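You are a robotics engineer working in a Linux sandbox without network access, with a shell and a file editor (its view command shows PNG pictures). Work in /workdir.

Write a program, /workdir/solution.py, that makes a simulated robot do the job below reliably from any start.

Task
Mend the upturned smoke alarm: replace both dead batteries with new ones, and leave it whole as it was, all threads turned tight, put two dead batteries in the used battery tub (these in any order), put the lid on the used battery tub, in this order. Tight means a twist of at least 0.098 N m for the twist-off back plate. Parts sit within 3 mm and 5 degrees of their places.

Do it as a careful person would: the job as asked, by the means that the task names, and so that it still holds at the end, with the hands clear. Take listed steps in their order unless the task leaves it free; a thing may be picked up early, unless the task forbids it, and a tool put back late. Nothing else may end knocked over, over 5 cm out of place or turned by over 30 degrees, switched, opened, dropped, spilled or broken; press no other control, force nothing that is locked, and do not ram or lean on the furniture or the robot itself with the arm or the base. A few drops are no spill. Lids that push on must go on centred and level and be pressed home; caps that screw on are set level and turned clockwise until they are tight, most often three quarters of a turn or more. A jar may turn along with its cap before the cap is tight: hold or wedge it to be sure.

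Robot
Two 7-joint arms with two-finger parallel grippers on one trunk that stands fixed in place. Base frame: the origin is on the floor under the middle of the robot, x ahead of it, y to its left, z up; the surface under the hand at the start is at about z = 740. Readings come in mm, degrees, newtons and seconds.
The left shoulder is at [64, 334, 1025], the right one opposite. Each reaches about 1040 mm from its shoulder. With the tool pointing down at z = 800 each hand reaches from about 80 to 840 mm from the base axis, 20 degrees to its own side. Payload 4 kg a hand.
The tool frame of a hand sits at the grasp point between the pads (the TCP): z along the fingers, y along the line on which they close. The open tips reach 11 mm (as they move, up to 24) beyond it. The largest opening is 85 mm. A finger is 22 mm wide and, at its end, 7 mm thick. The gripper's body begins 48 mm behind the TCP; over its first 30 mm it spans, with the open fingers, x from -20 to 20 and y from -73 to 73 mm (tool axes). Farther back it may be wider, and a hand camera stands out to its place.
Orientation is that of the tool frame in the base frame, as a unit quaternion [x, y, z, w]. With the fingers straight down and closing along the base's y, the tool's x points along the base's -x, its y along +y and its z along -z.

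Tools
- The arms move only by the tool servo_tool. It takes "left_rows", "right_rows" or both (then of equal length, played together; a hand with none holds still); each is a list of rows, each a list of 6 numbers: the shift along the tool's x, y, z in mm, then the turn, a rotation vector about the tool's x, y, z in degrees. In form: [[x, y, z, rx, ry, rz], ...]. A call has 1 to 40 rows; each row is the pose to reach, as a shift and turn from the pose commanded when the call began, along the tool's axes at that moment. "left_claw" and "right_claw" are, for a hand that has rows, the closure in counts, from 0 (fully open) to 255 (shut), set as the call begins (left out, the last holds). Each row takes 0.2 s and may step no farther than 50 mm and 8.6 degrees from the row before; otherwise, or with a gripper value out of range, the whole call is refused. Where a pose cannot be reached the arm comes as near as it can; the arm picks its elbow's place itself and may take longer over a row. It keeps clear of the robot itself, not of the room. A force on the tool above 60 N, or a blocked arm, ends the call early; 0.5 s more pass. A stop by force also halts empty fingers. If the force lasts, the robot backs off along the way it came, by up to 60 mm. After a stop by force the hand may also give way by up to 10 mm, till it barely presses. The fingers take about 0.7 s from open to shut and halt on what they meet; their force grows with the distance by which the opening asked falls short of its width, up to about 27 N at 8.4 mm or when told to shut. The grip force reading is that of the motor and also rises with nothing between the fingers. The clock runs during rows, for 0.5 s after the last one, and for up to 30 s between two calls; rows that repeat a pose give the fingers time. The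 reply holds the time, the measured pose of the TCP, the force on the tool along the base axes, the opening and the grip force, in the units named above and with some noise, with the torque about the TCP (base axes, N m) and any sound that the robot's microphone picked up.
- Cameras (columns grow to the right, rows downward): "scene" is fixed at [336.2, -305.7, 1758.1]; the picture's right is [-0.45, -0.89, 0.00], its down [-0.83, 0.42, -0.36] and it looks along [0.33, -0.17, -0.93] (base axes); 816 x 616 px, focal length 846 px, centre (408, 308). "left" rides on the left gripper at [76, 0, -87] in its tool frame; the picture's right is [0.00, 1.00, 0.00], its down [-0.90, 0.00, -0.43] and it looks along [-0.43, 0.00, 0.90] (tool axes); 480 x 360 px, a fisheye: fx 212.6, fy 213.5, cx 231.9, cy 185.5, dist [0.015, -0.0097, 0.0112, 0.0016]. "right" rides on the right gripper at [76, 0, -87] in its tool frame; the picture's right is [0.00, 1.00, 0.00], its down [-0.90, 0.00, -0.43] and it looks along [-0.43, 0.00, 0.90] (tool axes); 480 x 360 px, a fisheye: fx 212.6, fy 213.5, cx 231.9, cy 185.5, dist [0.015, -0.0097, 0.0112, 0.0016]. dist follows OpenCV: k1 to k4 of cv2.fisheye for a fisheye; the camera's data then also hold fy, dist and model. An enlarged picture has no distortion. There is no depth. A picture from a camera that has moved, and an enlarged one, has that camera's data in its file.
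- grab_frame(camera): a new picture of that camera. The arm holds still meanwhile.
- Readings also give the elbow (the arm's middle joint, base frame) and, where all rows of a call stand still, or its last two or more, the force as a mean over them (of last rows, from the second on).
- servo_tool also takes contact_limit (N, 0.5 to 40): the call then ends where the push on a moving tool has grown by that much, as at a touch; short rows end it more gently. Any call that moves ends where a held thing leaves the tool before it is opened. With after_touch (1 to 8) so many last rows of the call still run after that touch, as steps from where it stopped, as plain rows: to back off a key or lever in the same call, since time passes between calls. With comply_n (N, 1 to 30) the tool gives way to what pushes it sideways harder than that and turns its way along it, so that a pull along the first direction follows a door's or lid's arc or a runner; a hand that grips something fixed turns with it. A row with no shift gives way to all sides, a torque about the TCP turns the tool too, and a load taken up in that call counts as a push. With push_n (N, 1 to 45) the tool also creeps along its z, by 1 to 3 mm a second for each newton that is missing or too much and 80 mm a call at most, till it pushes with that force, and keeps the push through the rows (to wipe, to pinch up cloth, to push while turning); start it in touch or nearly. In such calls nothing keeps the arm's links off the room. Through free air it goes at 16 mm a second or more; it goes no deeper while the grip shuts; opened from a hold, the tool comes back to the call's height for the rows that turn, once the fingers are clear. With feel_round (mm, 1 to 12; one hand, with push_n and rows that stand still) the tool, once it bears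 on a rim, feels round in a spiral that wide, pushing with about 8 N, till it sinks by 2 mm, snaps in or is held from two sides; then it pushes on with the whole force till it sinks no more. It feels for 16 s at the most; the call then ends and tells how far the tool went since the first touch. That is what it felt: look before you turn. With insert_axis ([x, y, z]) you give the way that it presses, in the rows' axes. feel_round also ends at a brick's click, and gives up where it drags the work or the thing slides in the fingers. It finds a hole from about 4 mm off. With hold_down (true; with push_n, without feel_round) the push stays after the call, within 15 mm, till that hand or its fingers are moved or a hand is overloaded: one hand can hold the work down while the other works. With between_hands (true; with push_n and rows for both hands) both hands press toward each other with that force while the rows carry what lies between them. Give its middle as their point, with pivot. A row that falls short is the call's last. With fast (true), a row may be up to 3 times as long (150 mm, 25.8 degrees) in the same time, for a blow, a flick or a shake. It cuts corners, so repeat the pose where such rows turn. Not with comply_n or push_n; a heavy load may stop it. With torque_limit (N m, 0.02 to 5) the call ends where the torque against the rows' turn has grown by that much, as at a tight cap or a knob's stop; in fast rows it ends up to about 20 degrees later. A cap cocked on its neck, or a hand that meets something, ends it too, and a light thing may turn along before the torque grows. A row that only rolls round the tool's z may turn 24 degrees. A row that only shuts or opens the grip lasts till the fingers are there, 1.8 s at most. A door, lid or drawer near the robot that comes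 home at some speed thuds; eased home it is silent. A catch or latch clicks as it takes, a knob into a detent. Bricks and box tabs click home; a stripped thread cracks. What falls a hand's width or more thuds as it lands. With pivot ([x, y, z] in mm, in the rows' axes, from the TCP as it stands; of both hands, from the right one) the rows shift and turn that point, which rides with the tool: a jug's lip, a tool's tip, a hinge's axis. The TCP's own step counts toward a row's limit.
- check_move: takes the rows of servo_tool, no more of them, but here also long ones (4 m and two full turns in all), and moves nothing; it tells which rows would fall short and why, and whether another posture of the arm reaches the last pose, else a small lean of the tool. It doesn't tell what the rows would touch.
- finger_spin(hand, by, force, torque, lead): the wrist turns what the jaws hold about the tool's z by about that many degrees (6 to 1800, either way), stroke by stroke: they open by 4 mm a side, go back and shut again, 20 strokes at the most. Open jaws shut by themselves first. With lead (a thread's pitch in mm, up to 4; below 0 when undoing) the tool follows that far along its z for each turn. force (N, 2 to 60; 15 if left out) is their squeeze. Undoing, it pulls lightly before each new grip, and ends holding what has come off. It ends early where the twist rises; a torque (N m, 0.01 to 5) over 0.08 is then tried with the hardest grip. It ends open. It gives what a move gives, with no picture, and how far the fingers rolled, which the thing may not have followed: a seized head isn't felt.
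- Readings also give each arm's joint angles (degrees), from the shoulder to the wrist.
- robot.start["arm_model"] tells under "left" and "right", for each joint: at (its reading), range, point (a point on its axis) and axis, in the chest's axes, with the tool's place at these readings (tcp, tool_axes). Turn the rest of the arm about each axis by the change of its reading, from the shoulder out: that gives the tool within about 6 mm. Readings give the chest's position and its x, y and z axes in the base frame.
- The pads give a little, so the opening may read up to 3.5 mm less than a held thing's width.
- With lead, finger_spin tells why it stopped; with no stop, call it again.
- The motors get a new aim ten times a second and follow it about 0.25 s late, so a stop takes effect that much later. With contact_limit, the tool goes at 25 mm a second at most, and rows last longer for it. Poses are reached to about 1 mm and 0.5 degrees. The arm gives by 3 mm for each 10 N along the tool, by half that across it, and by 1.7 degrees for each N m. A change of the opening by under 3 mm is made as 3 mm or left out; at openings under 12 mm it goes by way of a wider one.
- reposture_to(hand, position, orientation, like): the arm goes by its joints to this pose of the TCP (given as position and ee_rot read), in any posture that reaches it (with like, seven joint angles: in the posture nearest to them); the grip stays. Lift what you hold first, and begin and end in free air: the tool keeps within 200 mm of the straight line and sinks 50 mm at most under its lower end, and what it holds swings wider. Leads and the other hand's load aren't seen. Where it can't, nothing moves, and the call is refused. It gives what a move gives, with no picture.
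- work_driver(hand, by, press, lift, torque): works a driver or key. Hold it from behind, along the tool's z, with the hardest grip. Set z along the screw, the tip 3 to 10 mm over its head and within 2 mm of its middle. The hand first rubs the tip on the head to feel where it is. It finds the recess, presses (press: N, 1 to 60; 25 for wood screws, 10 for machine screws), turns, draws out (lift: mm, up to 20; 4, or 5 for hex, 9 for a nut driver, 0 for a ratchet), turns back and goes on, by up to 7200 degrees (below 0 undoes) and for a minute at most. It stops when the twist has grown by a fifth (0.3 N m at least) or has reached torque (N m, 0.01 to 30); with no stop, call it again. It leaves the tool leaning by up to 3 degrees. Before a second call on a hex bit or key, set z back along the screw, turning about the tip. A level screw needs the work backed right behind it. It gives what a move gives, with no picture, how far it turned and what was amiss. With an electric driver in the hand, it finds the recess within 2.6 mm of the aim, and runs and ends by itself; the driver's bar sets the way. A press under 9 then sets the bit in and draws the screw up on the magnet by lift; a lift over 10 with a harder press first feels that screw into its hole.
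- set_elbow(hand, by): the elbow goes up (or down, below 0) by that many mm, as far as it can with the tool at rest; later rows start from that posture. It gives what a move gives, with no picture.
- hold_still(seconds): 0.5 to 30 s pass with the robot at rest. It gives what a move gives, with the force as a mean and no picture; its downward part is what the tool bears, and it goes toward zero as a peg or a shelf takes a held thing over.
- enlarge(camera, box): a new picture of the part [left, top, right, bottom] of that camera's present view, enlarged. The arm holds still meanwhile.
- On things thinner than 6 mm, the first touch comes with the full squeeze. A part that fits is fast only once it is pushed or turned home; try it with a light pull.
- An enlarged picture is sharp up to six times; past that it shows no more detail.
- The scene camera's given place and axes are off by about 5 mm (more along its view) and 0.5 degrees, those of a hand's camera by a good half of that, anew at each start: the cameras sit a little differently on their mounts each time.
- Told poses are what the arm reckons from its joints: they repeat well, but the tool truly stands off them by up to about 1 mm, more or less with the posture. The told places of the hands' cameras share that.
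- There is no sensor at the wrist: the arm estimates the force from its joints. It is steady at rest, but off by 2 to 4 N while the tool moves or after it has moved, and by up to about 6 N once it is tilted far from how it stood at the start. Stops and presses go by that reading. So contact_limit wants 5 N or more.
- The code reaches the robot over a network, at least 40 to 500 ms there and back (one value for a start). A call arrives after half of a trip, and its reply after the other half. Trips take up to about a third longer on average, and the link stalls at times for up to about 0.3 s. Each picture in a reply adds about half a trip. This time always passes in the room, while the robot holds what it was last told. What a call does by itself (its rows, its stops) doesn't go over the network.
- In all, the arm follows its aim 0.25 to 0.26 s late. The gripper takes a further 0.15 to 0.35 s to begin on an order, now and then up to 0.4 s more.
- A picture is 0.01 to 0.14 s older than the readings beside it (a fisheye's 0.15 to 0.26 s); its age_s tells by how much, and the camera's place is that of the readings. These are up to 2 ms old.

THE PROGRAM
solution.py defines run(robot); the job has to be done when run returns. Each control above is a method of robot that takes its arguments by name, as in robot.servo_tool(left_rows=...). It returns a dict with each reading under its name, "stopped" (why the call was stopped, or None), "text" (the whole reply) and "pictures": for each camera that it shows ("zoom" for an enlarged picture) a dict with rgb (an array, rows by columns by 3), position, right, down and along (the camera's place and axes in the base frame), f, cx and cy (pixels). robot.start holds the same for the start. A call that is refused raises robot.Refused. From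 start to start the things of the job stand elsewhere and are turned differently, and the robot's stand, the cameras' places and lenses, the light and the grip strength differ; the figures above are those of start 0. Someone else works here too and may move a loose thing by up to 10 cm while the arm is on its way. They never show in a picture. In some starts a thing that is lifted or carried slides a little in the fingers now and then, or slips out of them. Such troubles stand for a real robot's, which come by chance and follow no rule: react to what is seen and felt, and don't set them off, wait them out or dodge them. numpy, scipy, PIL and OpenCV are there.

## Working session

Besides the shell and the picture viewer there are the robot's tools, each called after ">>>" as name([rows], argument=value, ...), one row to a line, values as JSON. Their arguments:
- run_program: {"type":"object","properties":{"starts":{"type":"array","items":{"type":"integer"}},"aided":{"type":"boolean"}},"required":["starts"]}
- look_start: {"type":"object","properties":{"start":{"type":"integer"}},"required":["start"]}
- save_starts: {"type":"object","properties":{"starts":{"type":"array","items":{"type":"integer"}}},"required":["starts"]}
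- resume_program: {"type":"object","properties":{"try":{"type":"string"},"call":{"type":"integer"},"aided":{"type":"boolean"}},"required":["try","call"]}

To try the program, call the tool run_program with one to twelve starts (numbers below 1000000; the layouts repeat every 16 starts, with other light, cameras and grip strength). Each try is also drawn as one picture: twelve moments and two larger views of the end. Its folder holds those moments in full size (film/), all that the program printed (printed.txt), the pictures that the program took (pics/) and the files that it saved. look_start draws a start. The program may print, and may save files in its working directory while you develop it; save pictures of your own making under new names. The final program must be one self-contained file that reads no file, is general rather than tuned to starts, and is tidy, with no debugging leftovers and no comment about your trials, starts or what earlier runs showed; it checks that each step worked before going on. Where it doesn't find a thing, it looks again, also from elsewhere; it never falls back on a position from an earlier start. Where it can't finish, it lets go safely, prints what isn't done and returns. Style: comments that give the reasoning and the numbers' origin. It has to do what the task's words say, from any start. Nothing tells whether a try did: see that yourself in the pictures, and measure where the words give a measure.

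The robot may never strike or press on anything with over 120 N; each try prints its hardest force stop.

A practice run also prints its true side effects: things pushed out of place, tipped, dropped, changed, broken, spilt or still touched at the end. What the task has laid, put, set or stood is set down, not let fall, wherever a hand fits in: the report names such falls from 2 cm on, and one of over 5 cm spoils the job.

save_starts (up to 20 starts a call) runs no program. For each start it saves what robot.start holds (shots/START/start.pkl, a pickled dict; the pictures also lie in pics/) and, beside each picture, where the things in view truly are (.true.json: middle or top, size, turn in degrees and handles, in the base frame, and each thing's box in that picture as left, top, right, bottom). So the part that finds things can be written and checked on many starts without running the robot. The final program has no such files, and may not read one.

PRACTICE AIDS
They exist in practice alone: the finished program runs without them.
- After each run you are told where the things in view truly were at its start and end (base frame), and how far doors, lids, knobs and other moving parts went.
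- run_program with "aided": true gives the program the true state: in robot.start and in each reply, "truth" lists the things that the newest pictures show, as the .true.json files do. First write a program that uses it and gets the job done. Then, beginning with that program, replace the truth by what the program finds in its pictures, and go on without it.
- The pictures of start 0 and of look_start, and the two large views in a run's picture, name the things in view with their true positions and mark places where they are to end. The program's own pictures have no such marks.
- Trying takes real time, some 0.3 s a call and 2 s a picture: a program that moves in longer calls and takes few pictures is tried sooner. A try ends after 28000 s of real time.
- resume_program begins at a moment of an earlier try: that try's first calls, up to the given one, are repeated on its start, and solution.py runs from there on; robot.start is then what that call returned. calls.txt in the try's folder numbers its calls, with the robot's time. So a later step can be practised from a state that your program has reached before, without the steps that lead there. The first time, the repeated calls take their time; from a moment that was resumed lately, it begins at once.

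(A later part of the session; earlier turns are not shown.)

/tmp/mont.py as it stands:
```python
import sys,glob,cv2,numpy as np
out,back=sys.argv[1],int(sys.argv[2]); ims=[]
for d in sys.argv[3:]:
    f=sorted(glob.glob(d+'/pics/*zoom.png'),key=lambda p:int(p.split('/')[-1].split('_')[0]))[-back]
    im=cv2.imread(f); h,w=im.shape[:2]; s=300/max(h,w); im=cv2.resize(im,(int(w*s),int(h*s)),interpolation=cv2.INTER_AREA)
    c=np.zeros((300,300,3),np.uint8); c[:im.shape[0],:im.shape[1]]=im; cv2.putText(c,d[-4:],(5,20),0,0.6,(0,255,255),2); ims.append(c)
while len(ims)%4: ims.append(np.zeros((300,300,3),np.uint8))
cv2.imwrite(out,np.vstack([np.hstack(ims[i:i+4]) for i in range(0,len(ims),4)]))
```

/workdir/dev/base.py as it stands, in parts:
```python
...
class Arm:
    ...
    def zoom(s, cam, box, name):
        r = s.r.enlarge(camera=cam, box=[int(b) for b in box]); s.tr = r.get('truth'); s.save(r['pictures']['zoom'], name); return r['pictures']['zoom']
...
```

View /workdir/m_tub062.png

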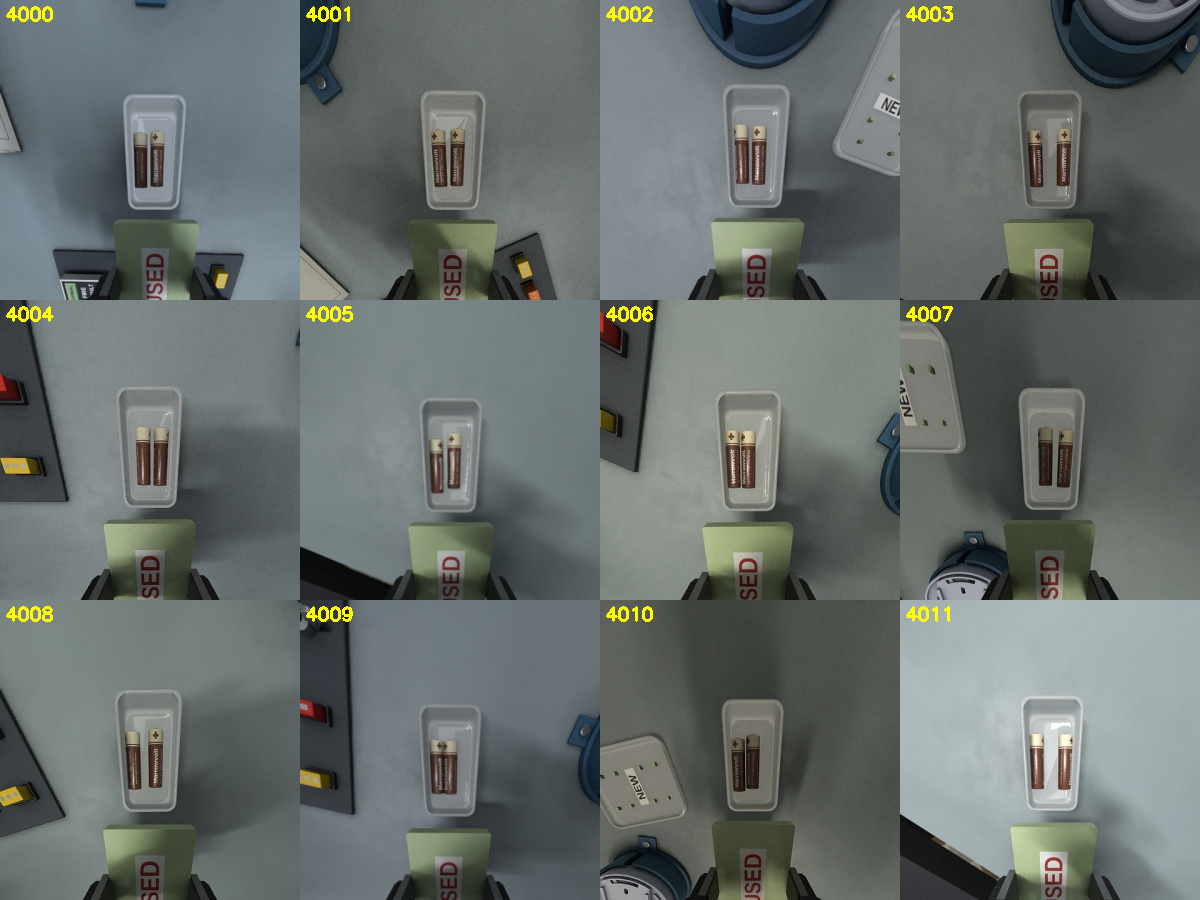

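>>> run_program(starts=[4012,4013,4014,4015,5024,5025,5026,5027,5028,5029,5036,5037])

```text
start 4012: the program ran to its end; ended at 453 s after 261 calls; force stops 0; side effects: none; picture: runs/063_start4012/film.png
truly, at the start (base frame, mm): fresh battery middle [513.0, -544.0, 751.0], turned -95.0 degrees; fresh battery middle [561.0, -548.0, 751.0], turned 85.0 degrees; twist-off back plate middle [650.0, -420.0, 795.0], turned -90.0 degrees; dead battery middle [664.0, -421.0, 783.0], turned -90.0 degrees; used battery tub top [407.0, -392.0, 744.0], turned -16.0 degrees; used battery tub middle [407.0, -392.0, 758.0], turned -16.0 degrees; small clear tray middle [537.0, -546.0, 746.0], turned -95.0 degrees; yellow terminal plug middle [546.0, -93.0, 756.0], turned -90.0 degrees; orange terminal plug middle [546.0, -41.0, 756.0], turned -90.0 degrees; upturned smoke alarm middle [650.0, -420.0, 771.0], turned -90.0 degrees; white terminal plug middle [546.0, 11.0, 756.0], turned -90.0 degrees; red fuse carrier middle [604.0, -93.0, 756.0], turned -90.0 degrees; red fuse carrier middle [604.0, -41.0, 756.0], turned -90.0 degrees; blue terminal plug middle [546.0, 63.0, 756.0], turned -90.0 degrees; grey relay middle [604.0, 11.0, 758.0], turned -90.0 degrees; grey relay middle [604.0, 63.0, 758.0], turned -90.0 degrees
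truly, at the end (base frame, mm): fresh battery middle [664.0, -421.0, 783.0], turned -91.0 degrees; fresh battery middle [635.0, -420.0, 783.0], turned -91.0 degrees; twist-off back plate middle [650.0, -420.0, 795.0], turned -93.0 degrees; used battery tub top [407.0, -393.0, 744.0], turned -17.0 degrees; used battery tub middle [407.0, -393.0, 758.0], turned -17.0 degrees; green tub lid middle [407.0, -393.0, 773.0], turned -17.0 degrees; small clear tray middle [537.0, -546.0, 746.0], turned -95.0 degrees; upturned smoke alarm middle [650.0, -420.0, 771.0], turned -92.0 degrees; blue terminal plug middle [546.0, 63.0, 756.0], turned -90.0 degrees; white terminal plug middle [546.0, 11.0, 756.0], turned -90.0 degrees; orange terminal plug middle [546.0, -41.0, 756.0], turned -90.0 degrees; grey relay middle [604.0, 63.0, 758.0], turned -90.0 degrees; grey relay middle [604.0, 11.0, 758.0], turned -90.0 degrees; yellow terminal plug middle [546.0, -93.0, 756.0], turned -90.0 degrees; red fuse carrier middle [604.0, -41.0, 756.0], turned -90.0 degrees; red fuse carrier middle [604.0, -93.0, 756.0], turned -90.0 degrees
The job is done.

start 4013: the program ran to its end; ended at 548 s after 267 calls; force stops 0; side effects: none; picture: runs/063_start4013/film.png
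truly, at the start (base frame, mm): fresh battery middle [655.0, -555.0, 751.0], turned -90.0 degrees; fresh battery middle [703.0, -554.0, 751.0], turned 90.0 degrees; twist-off back plate middle [650.0, -420.0, 795.0], turned -90.0 degrees; dead battery middle [664.0, -421.0, 783.0], turned -90.0 degrees; used battery tub top [573.0, -236.0, 744.0], turned 62.0 degrees; used battery tub middle [573.0, -236.0, 758.0], turned 62.0 degrees; orange terminal plug middle [546.0, -41.0, 756.0], turned -90.0 degrees; yellow terminal plug middle [546.0, -93.0, 756.0], turned -90.0 degrees; red fuse carrier middle [604.0, -41.0, 756.0], turned -90.0 degrees; white terminal plug middle [546.0, 11.0, 756.0], turned -90.0 degrees; red fuse carrier middle [604.0, -93.0, 756.0], turned -90.0 degrees; grey relay middle [604.0, 11.0, 758.0], turned -90.0 degrees; blue terminal plug middle [546.0, 63.0, 756.0], turned -90.0 degrees; brass thumb nut middle [662.0, -41.0, 753.0], turned -90.0 degrees; wing nut middle [662.0, -93.0, 755.0], turned -90.0 degrees; grey relay middle [604.0, 63.0, 758.0], turned -90.0 degrees
truly, at the end (base frame, mm): fresh battery middle [635.0, -420.0, 783.0], turned -92.0 degrees; fresh battery middle [664.0, -421.0, 783.0], turned -92.0 degrees; twist-off back plate middle [650.0, -420.0, 795.0], turned -93.0 degrees; dead battery middle [560.0, -230.0, 751.0], turned -119.0 degrees; used battery tub top [575.0, -236.0, 744.0], turned 62.0 degrees; used battery tub middle [575.0, -236.0, 758.0], turned 62.0 degrees; green tub lid middle [575.0, -236.0, 773.0], turned 62.0 degrees; yellow terminal plug middle [546.0, -93.0, 756.0], turned -90.0 degrees; red fuse carrier middle [604.0, -93.0, 756.0], turned -90.0 degrees; wing nut middle [662.0,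 -93.0, 755.0], turned -90.0 degrees; upturned smoke alarm middle [650.0, -420.0, 771.0], turned -92.0 degrees; orange terminal plug middle [546.0, -41.0, 756.0], turned -90.0 degrees; red fuse carrier middle [604.0, -41.0, 756.0], turned -90.0 degrees; brass thumb nut middle [662.0, -41.0, 753.0], turned -90.0 degrees; display unit middle [733.0, -67.0, 757.0], turned -90.0 degrees; dark parts holder middle [645.0, -15.0, 748.0], turned -90.0 degrees
The job is done.

start 4014: the program ran to its end; ended at 445 s after 261 calls; force stops 0; side effects: none; picture: runs/063_start4014/film.png
truly, at the start (base frame, mm): fresh battery middle [549.0, -504.0, 751.0], turned -114.0 degrees; fresh battery middle [593.0, -523.0, 751.0], turned 66.0 degrees; twist-off back plate middle [700.0, -420.0, 795.0], turned -90.0 degrees; dead battery middle [685.0, -421.0, 783.0], turned -90.0 degrees; dead battery middle [714.0, -421.0, 783.0], turned -90.0 degrees; used battery tub top [540.0, -256.0, 744.0], turned 78.0 degrees; used battery tub middle [540.0, -256.0, 758.0], turned 78.0 degrees; yellow terminal plug middle [596.0, -93.0, 756.0], turned -90.0 degrees; orange terminal plug middle [596.0, -41.0, 756.0], turned -90.0 degrees; white terminal plug middle [596.0, 11.0, 756.0], turned -90.0 degrees; red fuse carrier middle [654.0, -93.0, 756.0], turned -90.0 degrees; blue terminal plug middle [596.0, 63.0, 756.0], turned -90.0 degrees; red fuse carrier middle [654.0, -41.0, 756.0], turned -90.0 degrees; grey relay middle [654.0, 11.0, 758.0], turned -90.0 degrees; grey relay middle [654.0, 63.0, 758.0], turned -90.0 degrees; wing nut middle [712.0, -93.0, 755.0], turned -90.0 degrees
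truly, at the end (base frame, mm): fresh battery middle [685.0, -420.0, 783.0], turned -91.0 degrees; fresh battery middle [714.0, -421.0, 783.0], turned -92.0 degrees; twist-off back plate middle [700.0, -420.0, 795.0], turned -93.0 degrees; used battery tub top [540.0, -256.0, 744.0], turned 77.0 degrees; used battery tub middle [540.0, -256.0, 758.0], turned 77.0 degrees; green tub lid middle [540.0, -256.0, 773.0], turned -103.0 degrees; yellow terminal plug middle [596.0, -93.0, 756.0], turned -90.0 degrees; red fuse carrier middle [654.0, -93.0, 756.0], turned -90.0 degrees; upturned smoke alarm middle [700.0, -420.0, 771.0], turned -92.0 degrees; orange terminal plug middle [596.0, -41.0, 756.0], turned -90.0 degrees; wing nut middle [712.0, -93.0, 755.0], turned -90.0 degrees; red fuse carrier middle [654.0, -41.0, 756.0], turned -90.0 degrees; small clear tray middle [571.0, -514.0, 746.0], turned -115.0 degrees; white terminal plug middle [596.0, 11.0, 756.0], turned -90.0 degrees; brass thumb nut middle [712.0, -41.0, 753.0], turned -90.0 degrees; grey relay middle [654.0, 11.0, 758.0], turned -90.0 degrees
The job is done.

start 4015: the program ran to its end; ended at 444 s after 257 calls; force stops 0; side effects: none; picture: runs/063_start4015/film.png
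truly, at the start (base frame, mm): fresh battery middle [557.0, -598.0, 751.0], turned -53.0 degrees; fresh battery middle [596.0, -570.0, 751.0], turned 127.0 degrees; twist-off back plate middle [650.0, -420.0, 795.0], turned -90.0 degrees; dead battery middle [635.0, -421.0, 783.0], turned -90.0 degrees; dead battery middle [664.0, -421.0, 783.0], turned -90.0 degrees; used battery tub top [500.0, -338.0, 744.0], turned 48.0 degrees; used battery tub middle [500.0, -338.0, 758.0], turned 48.0 degrees; small clear tray middle [577.0, -584.0, 746.0], turned -53.0 degrees; upturned smoke alarm middle [650.0, -420.0, 771.0], turned -90.0 degrees; orange terminal plug middle [546.0, -41.0, 756.0], turned -90.0 degrees; yellow terminal plug middle [546.0, -93.0, 756.0], turned -90.0 degrees; white terminal plug middle [546.0, 11.0, 756.0], turned -90.0 degrees; red fuse carrier middle [604.0, -41.0, 756.0], turned -90.0 degrees; red fuse carrier middle [604.0, -93.0, 756.0], turned -90.0 degrees; blue terminal plug middle [546.0, 63.0, 756.0], turned -90.0 degrees; grey relay middle [604.0, 11.0, 758.0], turned -90.0 degrees
truly, at the end (base frame, mm): fresh battery middle [665.0, -421.0, 783.0], turned -92.0 degrees; fresh battery middle [636.0, -420.0, 783.0], turned -91.0 degrees; twist-off back plate middle [650.0, -420.0, 795.0], turned -93.0 degrees; dead battery middle [489.0, -326.0, 751.0], turned 51.0 degrees; used battery tub top [499.0, -336.0, 744.0], turned 48.0 degrees; used battery tub middle [499.0, -336.0, 758.0], turned 48.0 degrees; green tub lid middle [499.0, -336.0, 773.0], turned 48.0 degrees; upturned smoke alarm middle [650.0, -420.0, 771.0], turned -91.0 degrees; yellow terminal plug middle [546.0, -93.0, 756.0], turned -90.0 degrees; red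 fuse carrier middle [604.0, -93.0, 756.0], turned -90.0 degrees; small clear tray middle [577.0, -584.0, 746.0], turned -54.0 degrees; blue terminal plug middle [546.0, 63.0, 756.0], turned -90.0 degrees; wing nut middle [662.0, -93.0, 755.0], turned -90.0 degrees; white terminal plug middle [546.0, 11.0, 756.0], turned -90.0 degrees; orange terminal plug middle [546.0, -41.0, 756.0], turned -90.0 degrees; red fuse carrier middle [604.0, -41.0, 756.0], turned -90.0 degrees
The job is done.

start 5024: the program ran to its end; ended at 479 s after 257 calls; force stops 0; side effects: none; picture: runs/063_start5024/film.png
truly, at the start (base frame, mm): fresh battery middle [664.0, -638.0, 751.0], turned -53.0 degrees; fresh battery middle [702.0, -610.0, 751.0], turned 127.0 degrees; twist-off back plate middle [700.0, -420.0, 795.0], turned -90.0 degrees; dead battery middle [715.0, -421.0, 783.0], turned -90.0 degrees; used battery tub top [693.0, -233.0, 744.0], turned 92.0 degrees; used battery tub middle [693.0, -233.0, 758.0], turned 92.0 degrees; white terminal plug middle [596.0, 11.0, 756.0], turned -90.0 degrees; orange terminal plug middle [596.0, -41.0, 756.0], turned -90.0 degrees; blue terminal plug middle [596.0, 63.0, 756.0], turned -90.0 degrees; yellow terminal plug middle [596.0, -93.0, 756.0], turned -90.0 degrees; upturned smoke alarm middle [700.0, -420.0, 771.0], turned -90.0 degrees; grey relay middle [654.0, 11.0, 758.0], turned -90.0 degrees; red fuse carrier middle [654.0, -41.0, 756.0], turned -90.0 degrees
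truly, at the end (base frame, mm): fresh battery middle [686.0, -420.0, 783.0], turned -91.0 degrees; fresh battery middle [715.0, -421.0, 783.0], turned -91.0 degrees; twist-off back plate middle [700.0, -420.0, 795.0], turned -92.0 degrees; used battery tub top [693.0, -233.0, 744.0], turned 92.0 degrees; used battery tub middle [693.0, -233.0, 758.0], turned 92.0 degrees; green tub lid middle [693.0, -233.0, 773.0], turned -88.0 degrees; wing nut middle [712.0, -93.0, 755.0], turned -90.0 degrees; red fuse carrier middle [654.0, -93.0, 756.0], turned -90.0 degrees; upturned smoke alarm middle [700.0, -420.0, 771.0], turned -91.0 degrees; yellow terminal plug middle [596.0, -93.0, 756.0], turned -90.0 degrees; display unit middle [783.0, -67.0, 757.0], turned -90.0 degrees; brass thumb nut middle [712.0, -41.0, 753.0], turned -90.0 degrees; red fuse carrier middle [654.0, -41.0, 756.0], turned -90.0 degrees; orange terminal plug middle [596.0, -41.0, 756.0], turned -90.0 degrees; dark parts holder middle [695.0, -15.0, 748.0], turned -90.0 degrees; grey relay middle [654.0, 11.0, 758.0], turned -90.0 degrees
The job is done.

start 5025: the program ran to its end; ended at 492 s after 263 calls; force stops 0; side effects: none; picture: runs/063_start5025/film.png
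truly, at the start (base frame, mm): fresh battery middle [583.0, -549.0, 751.0], turned -97.0 degrees; fresh battery middle [630.0, -555.0, 751.0], turned 83.0 degrees; twist-off back plate middle [650.0, -420.0, 795.0], turned -90.0 degrees; dead battery middle [664.0, -421.0, 783.0], turned -90.0 degrees; used battery tub top [573.0, -246.0, 744.0], turned -117.0 degrees; used battery tub middle [573.0, -246.0, 758.0], turned -117.0 degrees; orange terminal plug middle [546.0, -41.0, 756.0], turned -90.0 degrees; white terminal plug middle [546.0, 11.0, 756.0], turned -90.0 degrees; yellow terminal plug middle [546.0, -93.0, 756.0], turned -90.0 degrees; blue terminal plug middle [546.0, 63.0, 756.0], turned -90.0 degrees; grey relay middle [604.0, 11.0, 758.0], turned -90.0 degrees; red fuse carrier middle [604.0, -41.0, 756.0], turned -90.0 degrees; small clear tray middle [607.0, -552.0, 746.0], turned -97.0 degrees; red fuse carrier middle [604.0, -93.0, 756.0], turned -90.0 degrees; grey relay middle [604.0, 63.0, 758.0], turned -90.0 degrees; upturned smoke alarm middle [650.0, -420.0, 771.0], turned -90.0 degrees
truly, at the end (base frame, mm): fresh battery middle [635.0, -420.0, 783.0], turned -91.0 degrees; fresh battery middle [664.0, -421.0, 783.0], turned -91.0 degrees; twist-off back plate middle [650.0, -420.0, 795.0], turned -93.0 degrees; used battery tub top [574.0, -246.0, 744.0], turned -118.0 degrees; used battery tub middle [574.0, -246.0, 758.0], turned -118.0 degrees; green tub lid middle [574.0, -246.0, 773.0], turned -118.0 degrees; yellow terminal plug middle [546.0, -93.0, 756.0], turned -90.0 degrees; red fuse carrier middle [604.0, -93.0, 756.0], turned -90.0 degrees; upturned smoke alarm middle [650.0, -420.0, 771.0], turned -91.0 degrees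; wing nut middle [662.0, -93.0, 755.0], turned -90.0 degrees; orange terminal plug middle [546.0, -41.0, 756.0], turned -90.0 degrees; red fuse carrier middle [604.0, -41.0, 756.0], turned -90.0 degrees; brass thumb nut middle [662.0, -41.0, 753.0], turned -90.0 degrees; display unit middle [733.0, -67.0, 757.0], turned -90.0 degrees; dark parts holder middle [645.0, -15.0, 748.0], turned -90.0 degrees; grey relay middle [604.0, 11.0, 758.0], turned -90.0 degrees
The job is done.

start 5026: the program ran to its end; ended at 510 s after 270 calls; force stops 0; side effects: none; picture: runs/063_start5026/film.png
truly, at the start (base frame, mm): fresh battery middle [640.0, -591.0, 751.0], turned -106.0 degrees; fresh battery middle [686.0, -605.0, 751.0], turned 74.0 degrees; twist-off back plate middle [750.0, -470.0, 795.0], turned -90.0 degrees; dead battery middle [764.0, -471.0, 783.0], turned -90.0 degrees; used battery tub top [622.0, -467.0, 744.0], turned 0.0 degrees; used battery tub middle [622.0, -467.0, 758.0], turned 0.0 degrees; white terminal plug middle [646.0, -39.0, 756.0], turned -90.0 degrees; blue terminal plug middle [646.0, 13.0, 756.0], turned -90.0 degrees; orange terminal plug middle [646.0, -91.0, 756.0], turned -90.0 degrees; grey relay middle [704.0, -39.0, 758.0], turned -90.0 degrees; yellow terminal plug middle [646.0, -143.0, 756.0], turned -90.0 degrees; grey relay middle [704.0, 13.0, 758.0], turned -90.0 degrees; red fuse carrier middle [704.0, -91.0, 756.0], turned -90.0 degrees; red fuse carrier middle [704.0, -143.0, 756.0], turned -90.0 degrees; brass thumb nut middle [762.0, -39.0, 753.0], turned -90.0 degrees; round buzzer middle [762.0, 13.0, 754.0], turned -90.0 degrees
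truly, at the end (base frame, mm): fresh battery middle [764.0, -471.0, 783.0], turned -91.0 degrees; fresh battery middle [735.0, -470.0, 783.0], turned -91.0 degrees; twist-off back plate middle [750.0, -470.0, 795.0], turned -92.0 degrees; used battery tub top [623.0, -466.0, 744.0], turned 0.0 degrees; used battery tub middle [623.0, -466.0, 758.0], turned 0.0 degrees; green tub lid middle [623.0, -466.0, 773.0], turned 0.0 degrees; upturned smoke alarm middle [750.0, -470.0, 771.0], turned -92.0 degrees; small clear tray middle [663.0, -598.0, 746.0], turned -106.0 degrees; battery leaflet middle [971.0, -466.0, 873.0], turned -90.0 degrees; yellow terminal plug middle [646.0, -143.0, 756.0], turned -90.0 degrees; red fuse carrier middle [704.0, -143.0, 756.0], turned -90.0 degrees; wing nut middle [762.0, -143.0, 755.0], turned -90.0 degrees; blue terminal plug middle [646.0, 13.0, 756.0], turned -90.0 degrees; orange terminal plug middle [646.0, -91.0, 756.0], turned -90.0 degrees; white terminal plug middle [646.0, -39.0, 756.0], turned -90.0 degrees; red fuse carrier middle [704.0, -91.0, 756.0], turned -90.0 degrees
The job is done.

start 5027: the program ran to its end; ended at 440 s after 255 calls; force stops 0; side effects: none; picture: runs/063_start5027/film.png
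truly, at the start (base frame, mm): fresh battery middle [628.0, -616.0, 751.0], turned -76.0 degrees; fresh battery middle [674.0, -604.0, 751.0], turned 104.0 degrees; twist-off back plate middle [650.0, -420.0, 795.0], turned -90.0 degrees; dead battery middle [665.0, -421.0, 783.0], turned -90.0 degrees; used battery tub top [518.0, -431.0, 744.0], turned -148.0 degrees; used battery tub middle [518.0, -431.0, 758.0], turned -148.0 degrees; orange terminal plug middle [546.0, -41.0, 756.0], turned -90.0 degrees; white terminal plug middle [546.0, 11.0, 756.0], turned -90.0 degrees; yellow terminal plug middle [546.0, -93.0, 756.0], turned -90.0 degrees; blue terminal plug middle [546.0, 63.0, 756.0], turned -90.0 degrees; grey relay middle [604.0, 11.0, 758.0], turned -90.0 degrees; red fuse carrier middle [604.0, -41.0, 756.0], turned -90.0 degrees; red fuse carrier middle [604.0, -93.0, 756.0], turned -90.0 degrees; grey relay middle [604.0, 63.0, 758.0], turned -90.0 degrees; dark parts holder middle [645.0, -15.0, 748.0], turned -90.0 degrees; brass thumb nut middle [662.0, -41.0, 753.0], turned -90.0 degrees
truly, at the end (base frame, mm): fresh battery middle [636.0, -420.0, 783.0], turned -91.0 degrees; fresh battery middle [665.0, -421.0, 783.0], turned -90.0 degrees; twist-off back plate middle [650.0, -420.0, 795.0], turned -93.0 degrees; used battery tub top [517.0, -430.0, 744.0], turned -148.0 degrees; used battery tub middle [517.0, -430.0, 758.0], turned -148.0 degrees; green tub lid middle [517.0, -430.0, 773.0], turned 32.0 degrees; upturned smoke alarm middle [650.0, -420.0, 771.0], turned -91.0 degrees; small clear tray middle [651.0, -610.0, 746.0], turned -76.0 degrees; blue terminal plug middle [546.0, 63.0, 756.0], turned -90.0 degrees; white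 terminal plug middle [546.0, 11.0, 756.0], turned -90.0 degrees; orange terminal plug middle [546.0, -41.0, 756.0], turned -90.0 degrees; grey relay middle [604.0, 63.0, 758.0], turned -90.0 degrees; grey relay middle [604.0, 11.0, 758.0], turned -90.0 degrees; battery leaflet middle [881.0, -382.0, 873.0], turned -93.0 degrees; yellow terminal plug middle [546.0, -93.0, 756.0], turned -90.0 degrees; red fuse carrier middle [604.0, -93.0, 756.0], turned -90.0 degrees
The job is done.

start 5028: the program ran to its end; ended at 468 s after 277 calls; force stops 0; side effects: none; picture: runs/063_start5028/film.png
truly, at the start (base frame, mm): fresh battery middle [674.0, -583.0, 751.0], turned -88.0 degrees; fresh battery middle [722.0, -581.0, 751.0], turned 92.0 degrees; twist-off back plate middle [650.0, -420.0, 795.0], turned -90.0 degrees; dead battery middle [636.0, -421.0, 783.0], turned -90.0 degrees; dead battery middle [665.0, -421.0, 783.0], turned -90.0 degrees; used battery tub top [554.0, -219.0, 744.0], turned 0.0 degrees; used battery tub middle [554.0, -219.0, 758.0], turned 0.0 degrees; orange terminal plug middle [546.0, -41.0, 756.0], turned -90.0 degrees; yellow terminal plug middle [546.0, -93.0, 756.0], turned -90.0 degrees; white terminal plug middle [546.0, 11.0, 756.0], turned -90.0 degrees; red fuse carrier middle [604.0, -41.0, 756.0], turned -90.0 degrees; red fuse carrier middle [604.0, -93.0, 756.0], turned -90.0 degrees; upturned smoke alarm middle [650.0, -420.0, 771.0], turned -90.0 degrees; grey relay middle [604.0, 11.0, 758.0], turned -90.0 degrees; blue terminal plug middle [546.0, 63.0, 756.0], turned -90.0 degrees; brass thumb nut middle [662.0, -41.0, 753.0], turned -90.0 degrees
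truly, at the end (base frame, mm): fresh battery middle [636.0, -420.0, 783.0], turned -91.0 degrees; fresh battery middle [665.0, -421.0, 783.0], turned -91.0 degrees; twist-off back plate middle [650.0, -420.0, 795.0], turned -93.0 degrees; dead battery middle [553.0, -237.0, 751.0], turned -1.0 degrees; used battery tub top [553.0, -226.0, 744.0], turned 0.0 degrees; used battery tub middle [553.0, -226.0, 758.0], turned 0.0 degrees; green tub lid middle [553.0, -226.0, 773.0], turned 1.0 degrees; yellow terminal plug middle [546.0, -93.0, 756.0], turned -90.0 degrees; red fuse carrier middle [604.0, -93.0, 756.0], turned -90.0 degrees; wing nut middle [662.0, -93.0, 755.0], turned -90.0 degrees; orange terminal plug middle [546.0, -41.0, 756.0], turned -90.0 degrees; red fuse carrier middle [604.0, -41.0, 756.0], turned -90.0 degrees; upturned smoke alarm middle [650.0, -420.0, 771.0], turned -92.0 degrees; brass thumb nut middle [662.0, -41.0, 753.0], turned -90.0 degrees; white terminal plug middle [546.0, 11.0, 756.0], turned -90.0 degrees; display unit middle [733.0, -67.0, 757.0], turned -90.0 degrees
While trying to put the lid on the tub: it slipped out of the fingers
While trying to draw back: stopped in row 3 (right hand): the held thing left the tool; the commanded pose is now the measured one
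The job is done.

start 5029: the program ran to its end; ended at 579 s after 264 calls; force stops 0; side effects: none; picture: runs/063_start5029/film.png
truly, at the start (base frame, mm): fresh battery middle [634.0, -647.0, 751.0], turned -52.0 degrees; fresh battery middle [672.0, -617.0, 751.0], turned 128.0 degrees; twist-off back plate middle [650.0, -420.0, 795.0], turned -90.0 degrees; used battery tub top [408.0, -268.0, 744.0], turned -151.0 degrees; used battery tub middle [408.0, -268.0, 758.0], turned -151.0 degrees; yellow terminal plug middle [546.0, -93.0, 756.0], turned -90.0 degrees; orange terminal plug middle [546.0, -41.0, 756.0], turned -90.0 degrees; white terminal plug middle [546.0, 11.0, 756.0], turned -90.0 degrees; red fuse carrier middle [604.0, -93.0, 756.0], turned -90.0 degrees; red fuse carrier middle [604.0, -41.0, 756.0], turned -90.0 degrees; blue terminal plug middle [546.0, 63.0, 756.0], turned -90.0 degrees; grey relay middle [604.0, 11.0, 758.0], turned -90.0 degrees; grey relay middle [604.0, 63.0, 758.0], turned -90.0 degrees; brass thumb nut middle [662.0, -41.0, 753.0], turned -90.0 degrees; wing nut middle [662.0, -93.0, 755.0], turned -90.0 degrees; dark parts holder middle [645.0, -15.0, 748.0], turned -90.0 degrees
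truly, at the end (base frame, mm): fresh battery middle [636.0, -420.0, 783.0], turned -91.0 degrees; fresh battery middle [665.0, -421.0, 783.0], turned -91.0 degrees; twist-off back plate middle [650.0, -420.0, 795.0], turned -93.0 degrees; used battery tub top [409.0, -268.0, 744.0], turned -151.0 degrees; used battery tub middle [409.0, -268.0, 758.0], turned -151.0 degrees; green tub lid middle [409.0, -268.0, 773.0], turned 29.0 degrees; yellow terminal plug middle [546.0, -93.0, 756.0], turned -90.0 degrees; red fuse carrier middle [604.0, -93.0, 756.0], turned -90.0 degrees; orange terminal plug middle [546.0, -41.0, 756.0], turned -90.0 degrees; upturned smoke alarm middle [650.0, -420.0, 771.0], turned -92.0 degrees; blue terminal plug middle [546.0, 63.0, 756.0], turned -90.0 degrees; white terminal plug middle [546.0, 11.0, 756.0], turned -90.0 degrees; red fuse carrier middle [604.0, -41.0, 756.0], turned -90.0 degrees; wing nut middle [662.0, -93.0, 755.0], turned -90.0 degrees; grey relay middle [604.0, 63.0, 758.0], turned -90.0 degrees; grey relay middle [604.0, 11.0, 758.0], turned -90.0 degrees
The job is done.

start 5036: the program ran to its end; ended at 447 s after 256 calls; force stops 0; side effects: none; picture: runs/063_start5036/film.png
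truly, at the start (base frame, mm): fresh battery middle [513.0, -544.0, 751.0], turned -95.0 degrees; fresh battery middle [561.0, -548.0, 751.0], turned 85.0 degrees; twist-off back plate middle [650.0, -420.0, 795.0], turned -90.0 degrees; dead battery middle [664.0, -421.0, 783.0], turned -90.0 degrees; used battery tub top [407.0, -392.0, 744.0], turned -16.0 degrees; used battery tub middle [407.0, -392.0, 758.0], turned -16.0 degrees; small clear tray middle [537.0, -546.0, 746.0], turned -95.0 degrees; upturned smoke alarm middle [650.0, -420.0, 771.0], turned -90.0 degrees; orange terminal plug middle [546.0, -41.0, 756.0], turned -90.0 degrees; white terminal plug middle [546.0, 11.0, 756.0], turned -90.0 degrees; yellow terminal plug middle [546.0, -93.0, 756.0], turned -90.0 degrees; blue terminal plug middle [546.0, 63.0, 756.0], turned -90.0 degrees; grey relay middle [604.0, 11.0, 758.0], turned -90.0 degrees; red fuse carrier middle [604.0, -41.0, 756.0], turned -90.0 degrees; grey relay middle [604.0, 63.0, 758.0], turned -90.0 degrees; green tub lid middle [570.0, -278.0, 745.0], turned -66.0 degrees
truly, at the end (base frame, mm): fresh battery middle [665.0, -421.0, 783.0], turned -91.0 degrees; fresh battery middle [636.0, -421.0, 783.0], turned -90.0 degrees; twist-off back plate middle [650.0, -420.0, 795.0], turned -92.0 degrees; used battery tub top [408.0, -392.0, 744.0], turned -16.0 degrees; used battery tub middle [408.0, -392.0, 758.0], turned -16.0 degrees; green tub lid middle [408.0, -392.0, 773.0], turned -16.0 degrees; small clear tray middle [537.0, -546.0, 746.0], turned -95.0 degrees; upturned smoke alarm middle [650.0, -420.0, 771.0], turned -91.0 degrees; blue terminal plug middle [546.0, 63.0, 756.0], turned -90.0 degrees; white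 terminal plug middle [546.0, 11.0, 756.0], turned -90.0 degrees; orange terminal plug middle [546.0, -41.0, 756.0], turned -90.0 degrees; grey relay middle [604.0, 63.0, 758.0], turned -90.0 degrees; yellow terminal plug middle [546.0, -93.0, 756.0], turned -90.0 degrees; grey relay middle [604.0, 11.0, 758.0], turned -90.0 degrees; red fuse carrier middle [604.0, -41.0, 756.0], turned -90.0 degrees; red fuse carrier middle [604.0, -93.0, 756.0], turned -90.0 degrees
While trying to take the back plate off: it slipped out of the fingers
The job is done.

start 5037: the program ran to its end; ended at 468 s after 265 calls; force stops 0; side effects: none; picture: runs/063_start5037/film.png
truly, at the start (base frame, mm): fresh battery middle [655.0, -555.0, 751.0], turned -90.0 degrees; fresh battery middle [703.0, -554.0, 751.0], turned 90.0 degrees; twist-off back plate middle [650.0, -420.0, 795.0], turned -90.0 degrees; dead battery middle [635.0, -421.0, 783.0], turned -90.0 degrees; dead battery middle [664.0, -421.0, 783.0], turned -90.0 degrees; used battery tub top [573.0, -236.0, 744.0], turned 62.0 degrees; used battery tub middle [573.0, -236.0, 758.0], turned 62.0 degrees; yellow terminal plug middle [546.0, -93.0, 756.0], turned -90.0 degrees; orange terminal plug middle [546.0, -41.0, 756.0], turned -90.0 degrees; red fuse carrier middle [604.0, -93.0, 756.0], turned -90.0 degrees; red fuse carrier middle [604.0, -41.0, 756.0], turned -90.0 degrees; white terminal plug middle [546.0, 11.0, 756.0], turned -90.0 degrees; grey relay middle [604.0, 11.0, 758.0], turned -90.0 degrees; wing nut middle [662.0, -93.0, 755.0], turned -90.0 degrees; brass thumb nut middle [662.0, -41.0, 753.0], turned -90.0 degrees; blue terminal plug middle [546.0, 63.0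, 756.0], turned -90.0 degrees
truly, at the end (base frame, mm): fresh battery middle [635.0, -420.0, 783.0], turned -91.0 degrees; fresh battery middle [664.0, -421.0, 783.0], turned -91.0 degrees; twist-off back plate middle [650.0, -420.0, 795.0], turned -93.0 degrees; dead battery middle [566.0, -233.0, 751.0], turned -117.0 degrees; used battery tub top [573.0, -236.0, 744.0], turned 62.0 degrees; used battery tub middle [573.0, -236.0, 758.0], turned 62.0 degrees; green tub lid middle [573.0, -236.0, 773.0], turned -118.0 degrees; yellow terminal plug middle [546.0, -93.0, 756.0], turned -90.0 degrees; red fuse carrier middle [604.0, -93.0, 756.0], turned -90.0 degrees; wing nut middle [662.0, -93.0, 755.0], turned -90.0 degrees; upturned smoke alarm middle [650.0, -420.0, 771.0], turned -92.0 degrees; orange terminal plug middle [546.0, -41.0, 756.0], turned -90.0 degrees; red fuse carrier middle [604.0, -41.0, 756.0], turned -90.0 degrees; brass thumb nut middle [662.0, -41.0, 753.0], turned -90.0 degrees; display unit middle [733.0, -67.0, 757.0], turned -90.0 degrees; dark parts holder middle [645.0, -15.0, 748.0], turned -90.0 degrees
The job is done.
```

```bash
cd /workdir; python3 /tmp/mont.py m_tub063.png 4 runs/063_start*; cmp solution.py runs/063_start5037/solution.py && cmp solution.py runs/062_start4000/solution.py && echo "same file as run"; grep -n "open(\|pickle\|truth\|import os\|np.load\|imread" solution.py; python3 -m pyflakes solution.py; grep -n "print(" solution.py; grep -l "slipped" runs/06[23]_*/printed.txt; cat runs/06[23]_*/printed.txt | sort | uniq -c
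```

```text
same file as run
882:            print(f"While trying to {name}: {trouble}")
1435:    print("Not done: " + "; ".join(step[0] for step in steps) if steps else "The job is done.")
runs/062_start4002/printed.txt
runs/062_start4008/printed.txt
runs/063_start5028/printed.txt
runs/063_start5036/printed.txt
     24 The job is done.
      1 While trying to draw back: stopped in row 3 (right hand): the held thing left the tool; the commanded pose is now the measured one
      2 While trying to put the lid on the tub: it slipped out of the fingers
      3 While trying to take the back plate off: it slipped out of the fingers
python3.13: No module named pyflakes
```

View /workdir/m_tub063.png

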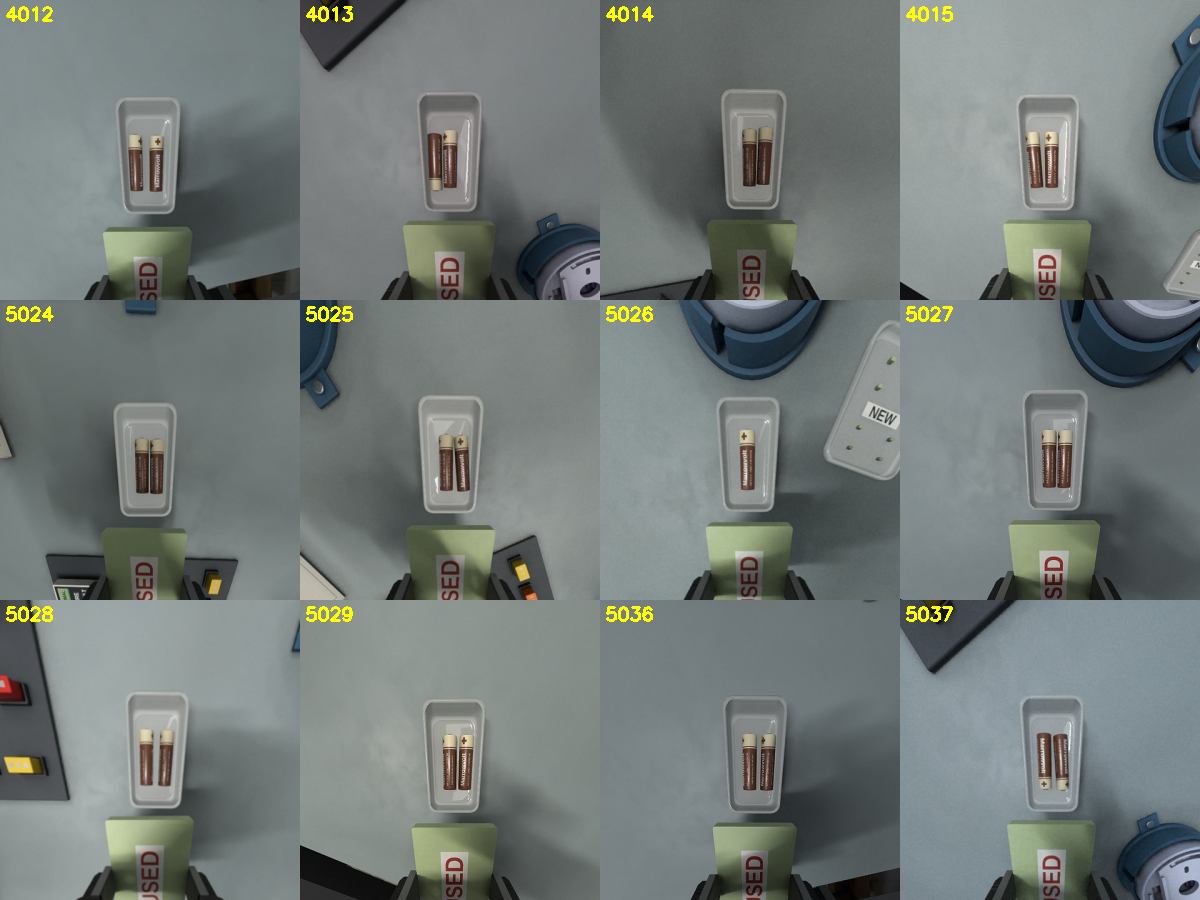

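```bash
cd /workdir; ls runs/063_start5026/pics | grep png | tr '\n' ' '; cat > /tmp/m2.py <<'E'
import sys,glob,cv2,numpy as np
d=sys.argv[2]; fs=sorted(glob.glob(d+'/pics/*zoom.png'),key=lambda p:int(p.split('/')[-1].split('_')[0]))
ims=[]
for i in eval(sys.argv[3]):
    f=fs[i]; im=cv2.imread(f); h,w=im.shape[:2]; s=300/max(h,w); im=cv2.resize(im,(int(w*s),int(h*s)),interpolation=cv2.INTER_AREA)
    c=np.zeros((300,300,3),np.uint8); c[:im.shape[0],:im.shape[1]]=im; cv2.putText(c,f'{i}:'+f.split('/')[-1][:3],(5,20),0,0.6,(0,255,255),2); ims.append(c)
while len(ims)%5: ims.append(np.zeros((300,300,3),np.uint8))
cv2.imwrite(sys.argv[1],np.vstack([np.hstack(ims[i:i+5]) for i in range(0,len(ims),5)]))
E
python3 /tmp/m2.py m_5026.png runs/063_start5026 "list(range(20,35))"
```

```text
000_left.png 000_right.png 000_scene.png 004_zoom.png 005_zoom.png 007_zoom.png 008_zoom.png 011_zoom.png 012_zoom.png 015_zoom.png 022_zoom.png 025_zoom.png 028_zoom.png 030_zoom.png 033_zoom.png 035_zoom.png 038_zoom.png 040_zoom.png 043_zoom.png 044_zoom.png 053_zoom.png 068_zoom.png 071_zoom.png 073_zoom.png 076_zoom.png 085_zoom.png 099_zoom.png 111_zoom.png 113_zoom.png 115_zoom.png 122_zoom.png 135_zoom.png 147_zoom.png 149_zoom.png 153_zoom.png 156_zoom.png 167_zoom.png 183_zoom.png 185_zoom.png 187_zoom.png 191_zoom.png 193_zoom.png 202_zoom.png 218_zoom.png 220_zoom.png 222_zoom.png 223_zoom.png 234_zoom.png 244_zoom.png 246_zoom.png 272_zoom.png 274_zoom.png 276_zoom.png 278_zoom.png 279_zoom.png 287_zoom.png 290_zoom.png 308_zoom.png 310_zoom.png 
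```

View /workdir/m_5026.png

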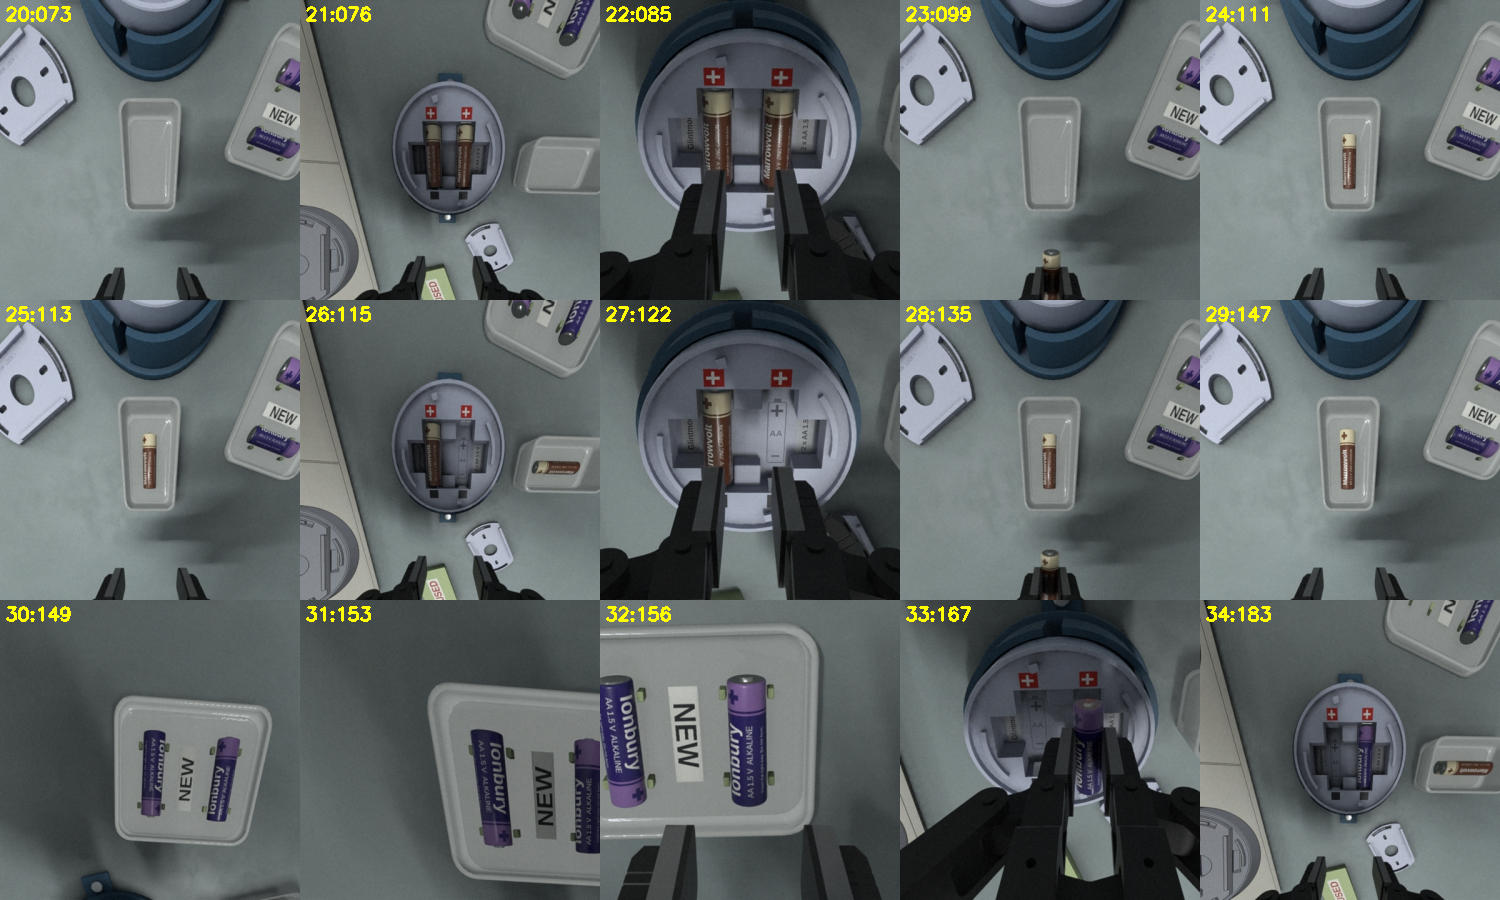

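```bash
cd /workdir; python3 - <<'E'
import cv2,numpy as np
d='runs/063_start5026/pics/'
ims=[]
for n,box in (('115',(0.68,0.42,1.0,0.68)),('183',(0.68,0.42,1.0,0.68)),('135',(0.36,0.3,0.64,0.72)),('147',(0.36,0.3,0.64,0.72))):
    im=cv2.imread(d+n+'_zoom.png'); h,w=im.shape[:2]; m=max(h,w)
    c=im[int(box[1]*m):int(box[3]*m),int(box[0]*m):int(box[2]*m)]; s=560/max(c.shape[:2]); c=cv2.resize(c,None,fx=s,fy=s,interpolation=cv2.INTER_CUBIC)
    c=np.clip(c*1.5,0,255).astype(np.uint8)
    o=np.zeros((560,560,3),np.uint8); o[:c.shape[0],:c.shape[1]]=c[:560,:560]; cv2.putText(o,n,(5,20),0,0.7,(0,255,255),2); ims.append(o)
cv2.imwrite('m_5026b.png',np.vstack([np.hstack(ims[:2]),np.hstack(ims[2:])]))
E
```

```text
(no output)
```

View /workdir/m_5026b.png

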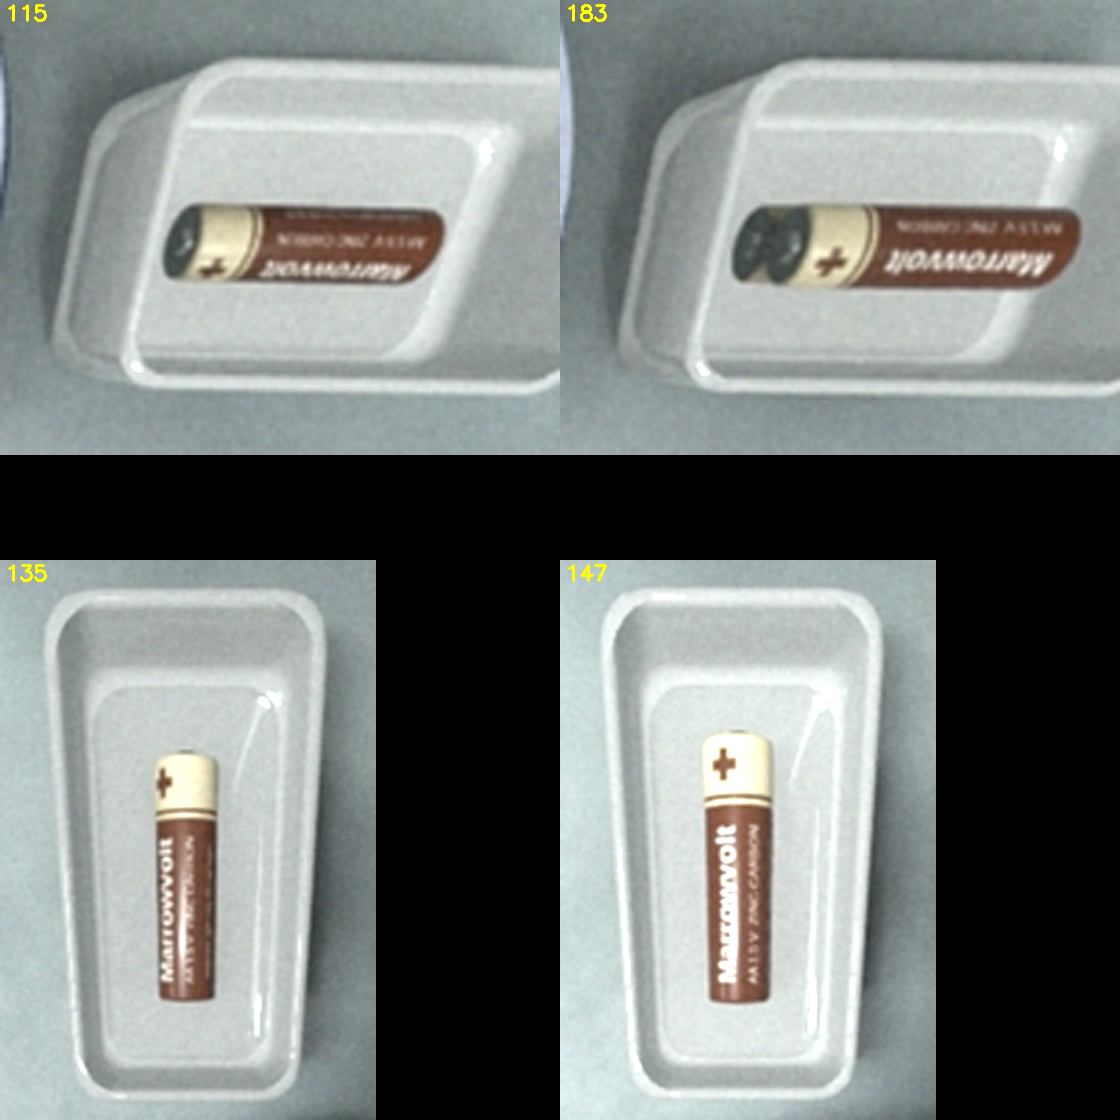

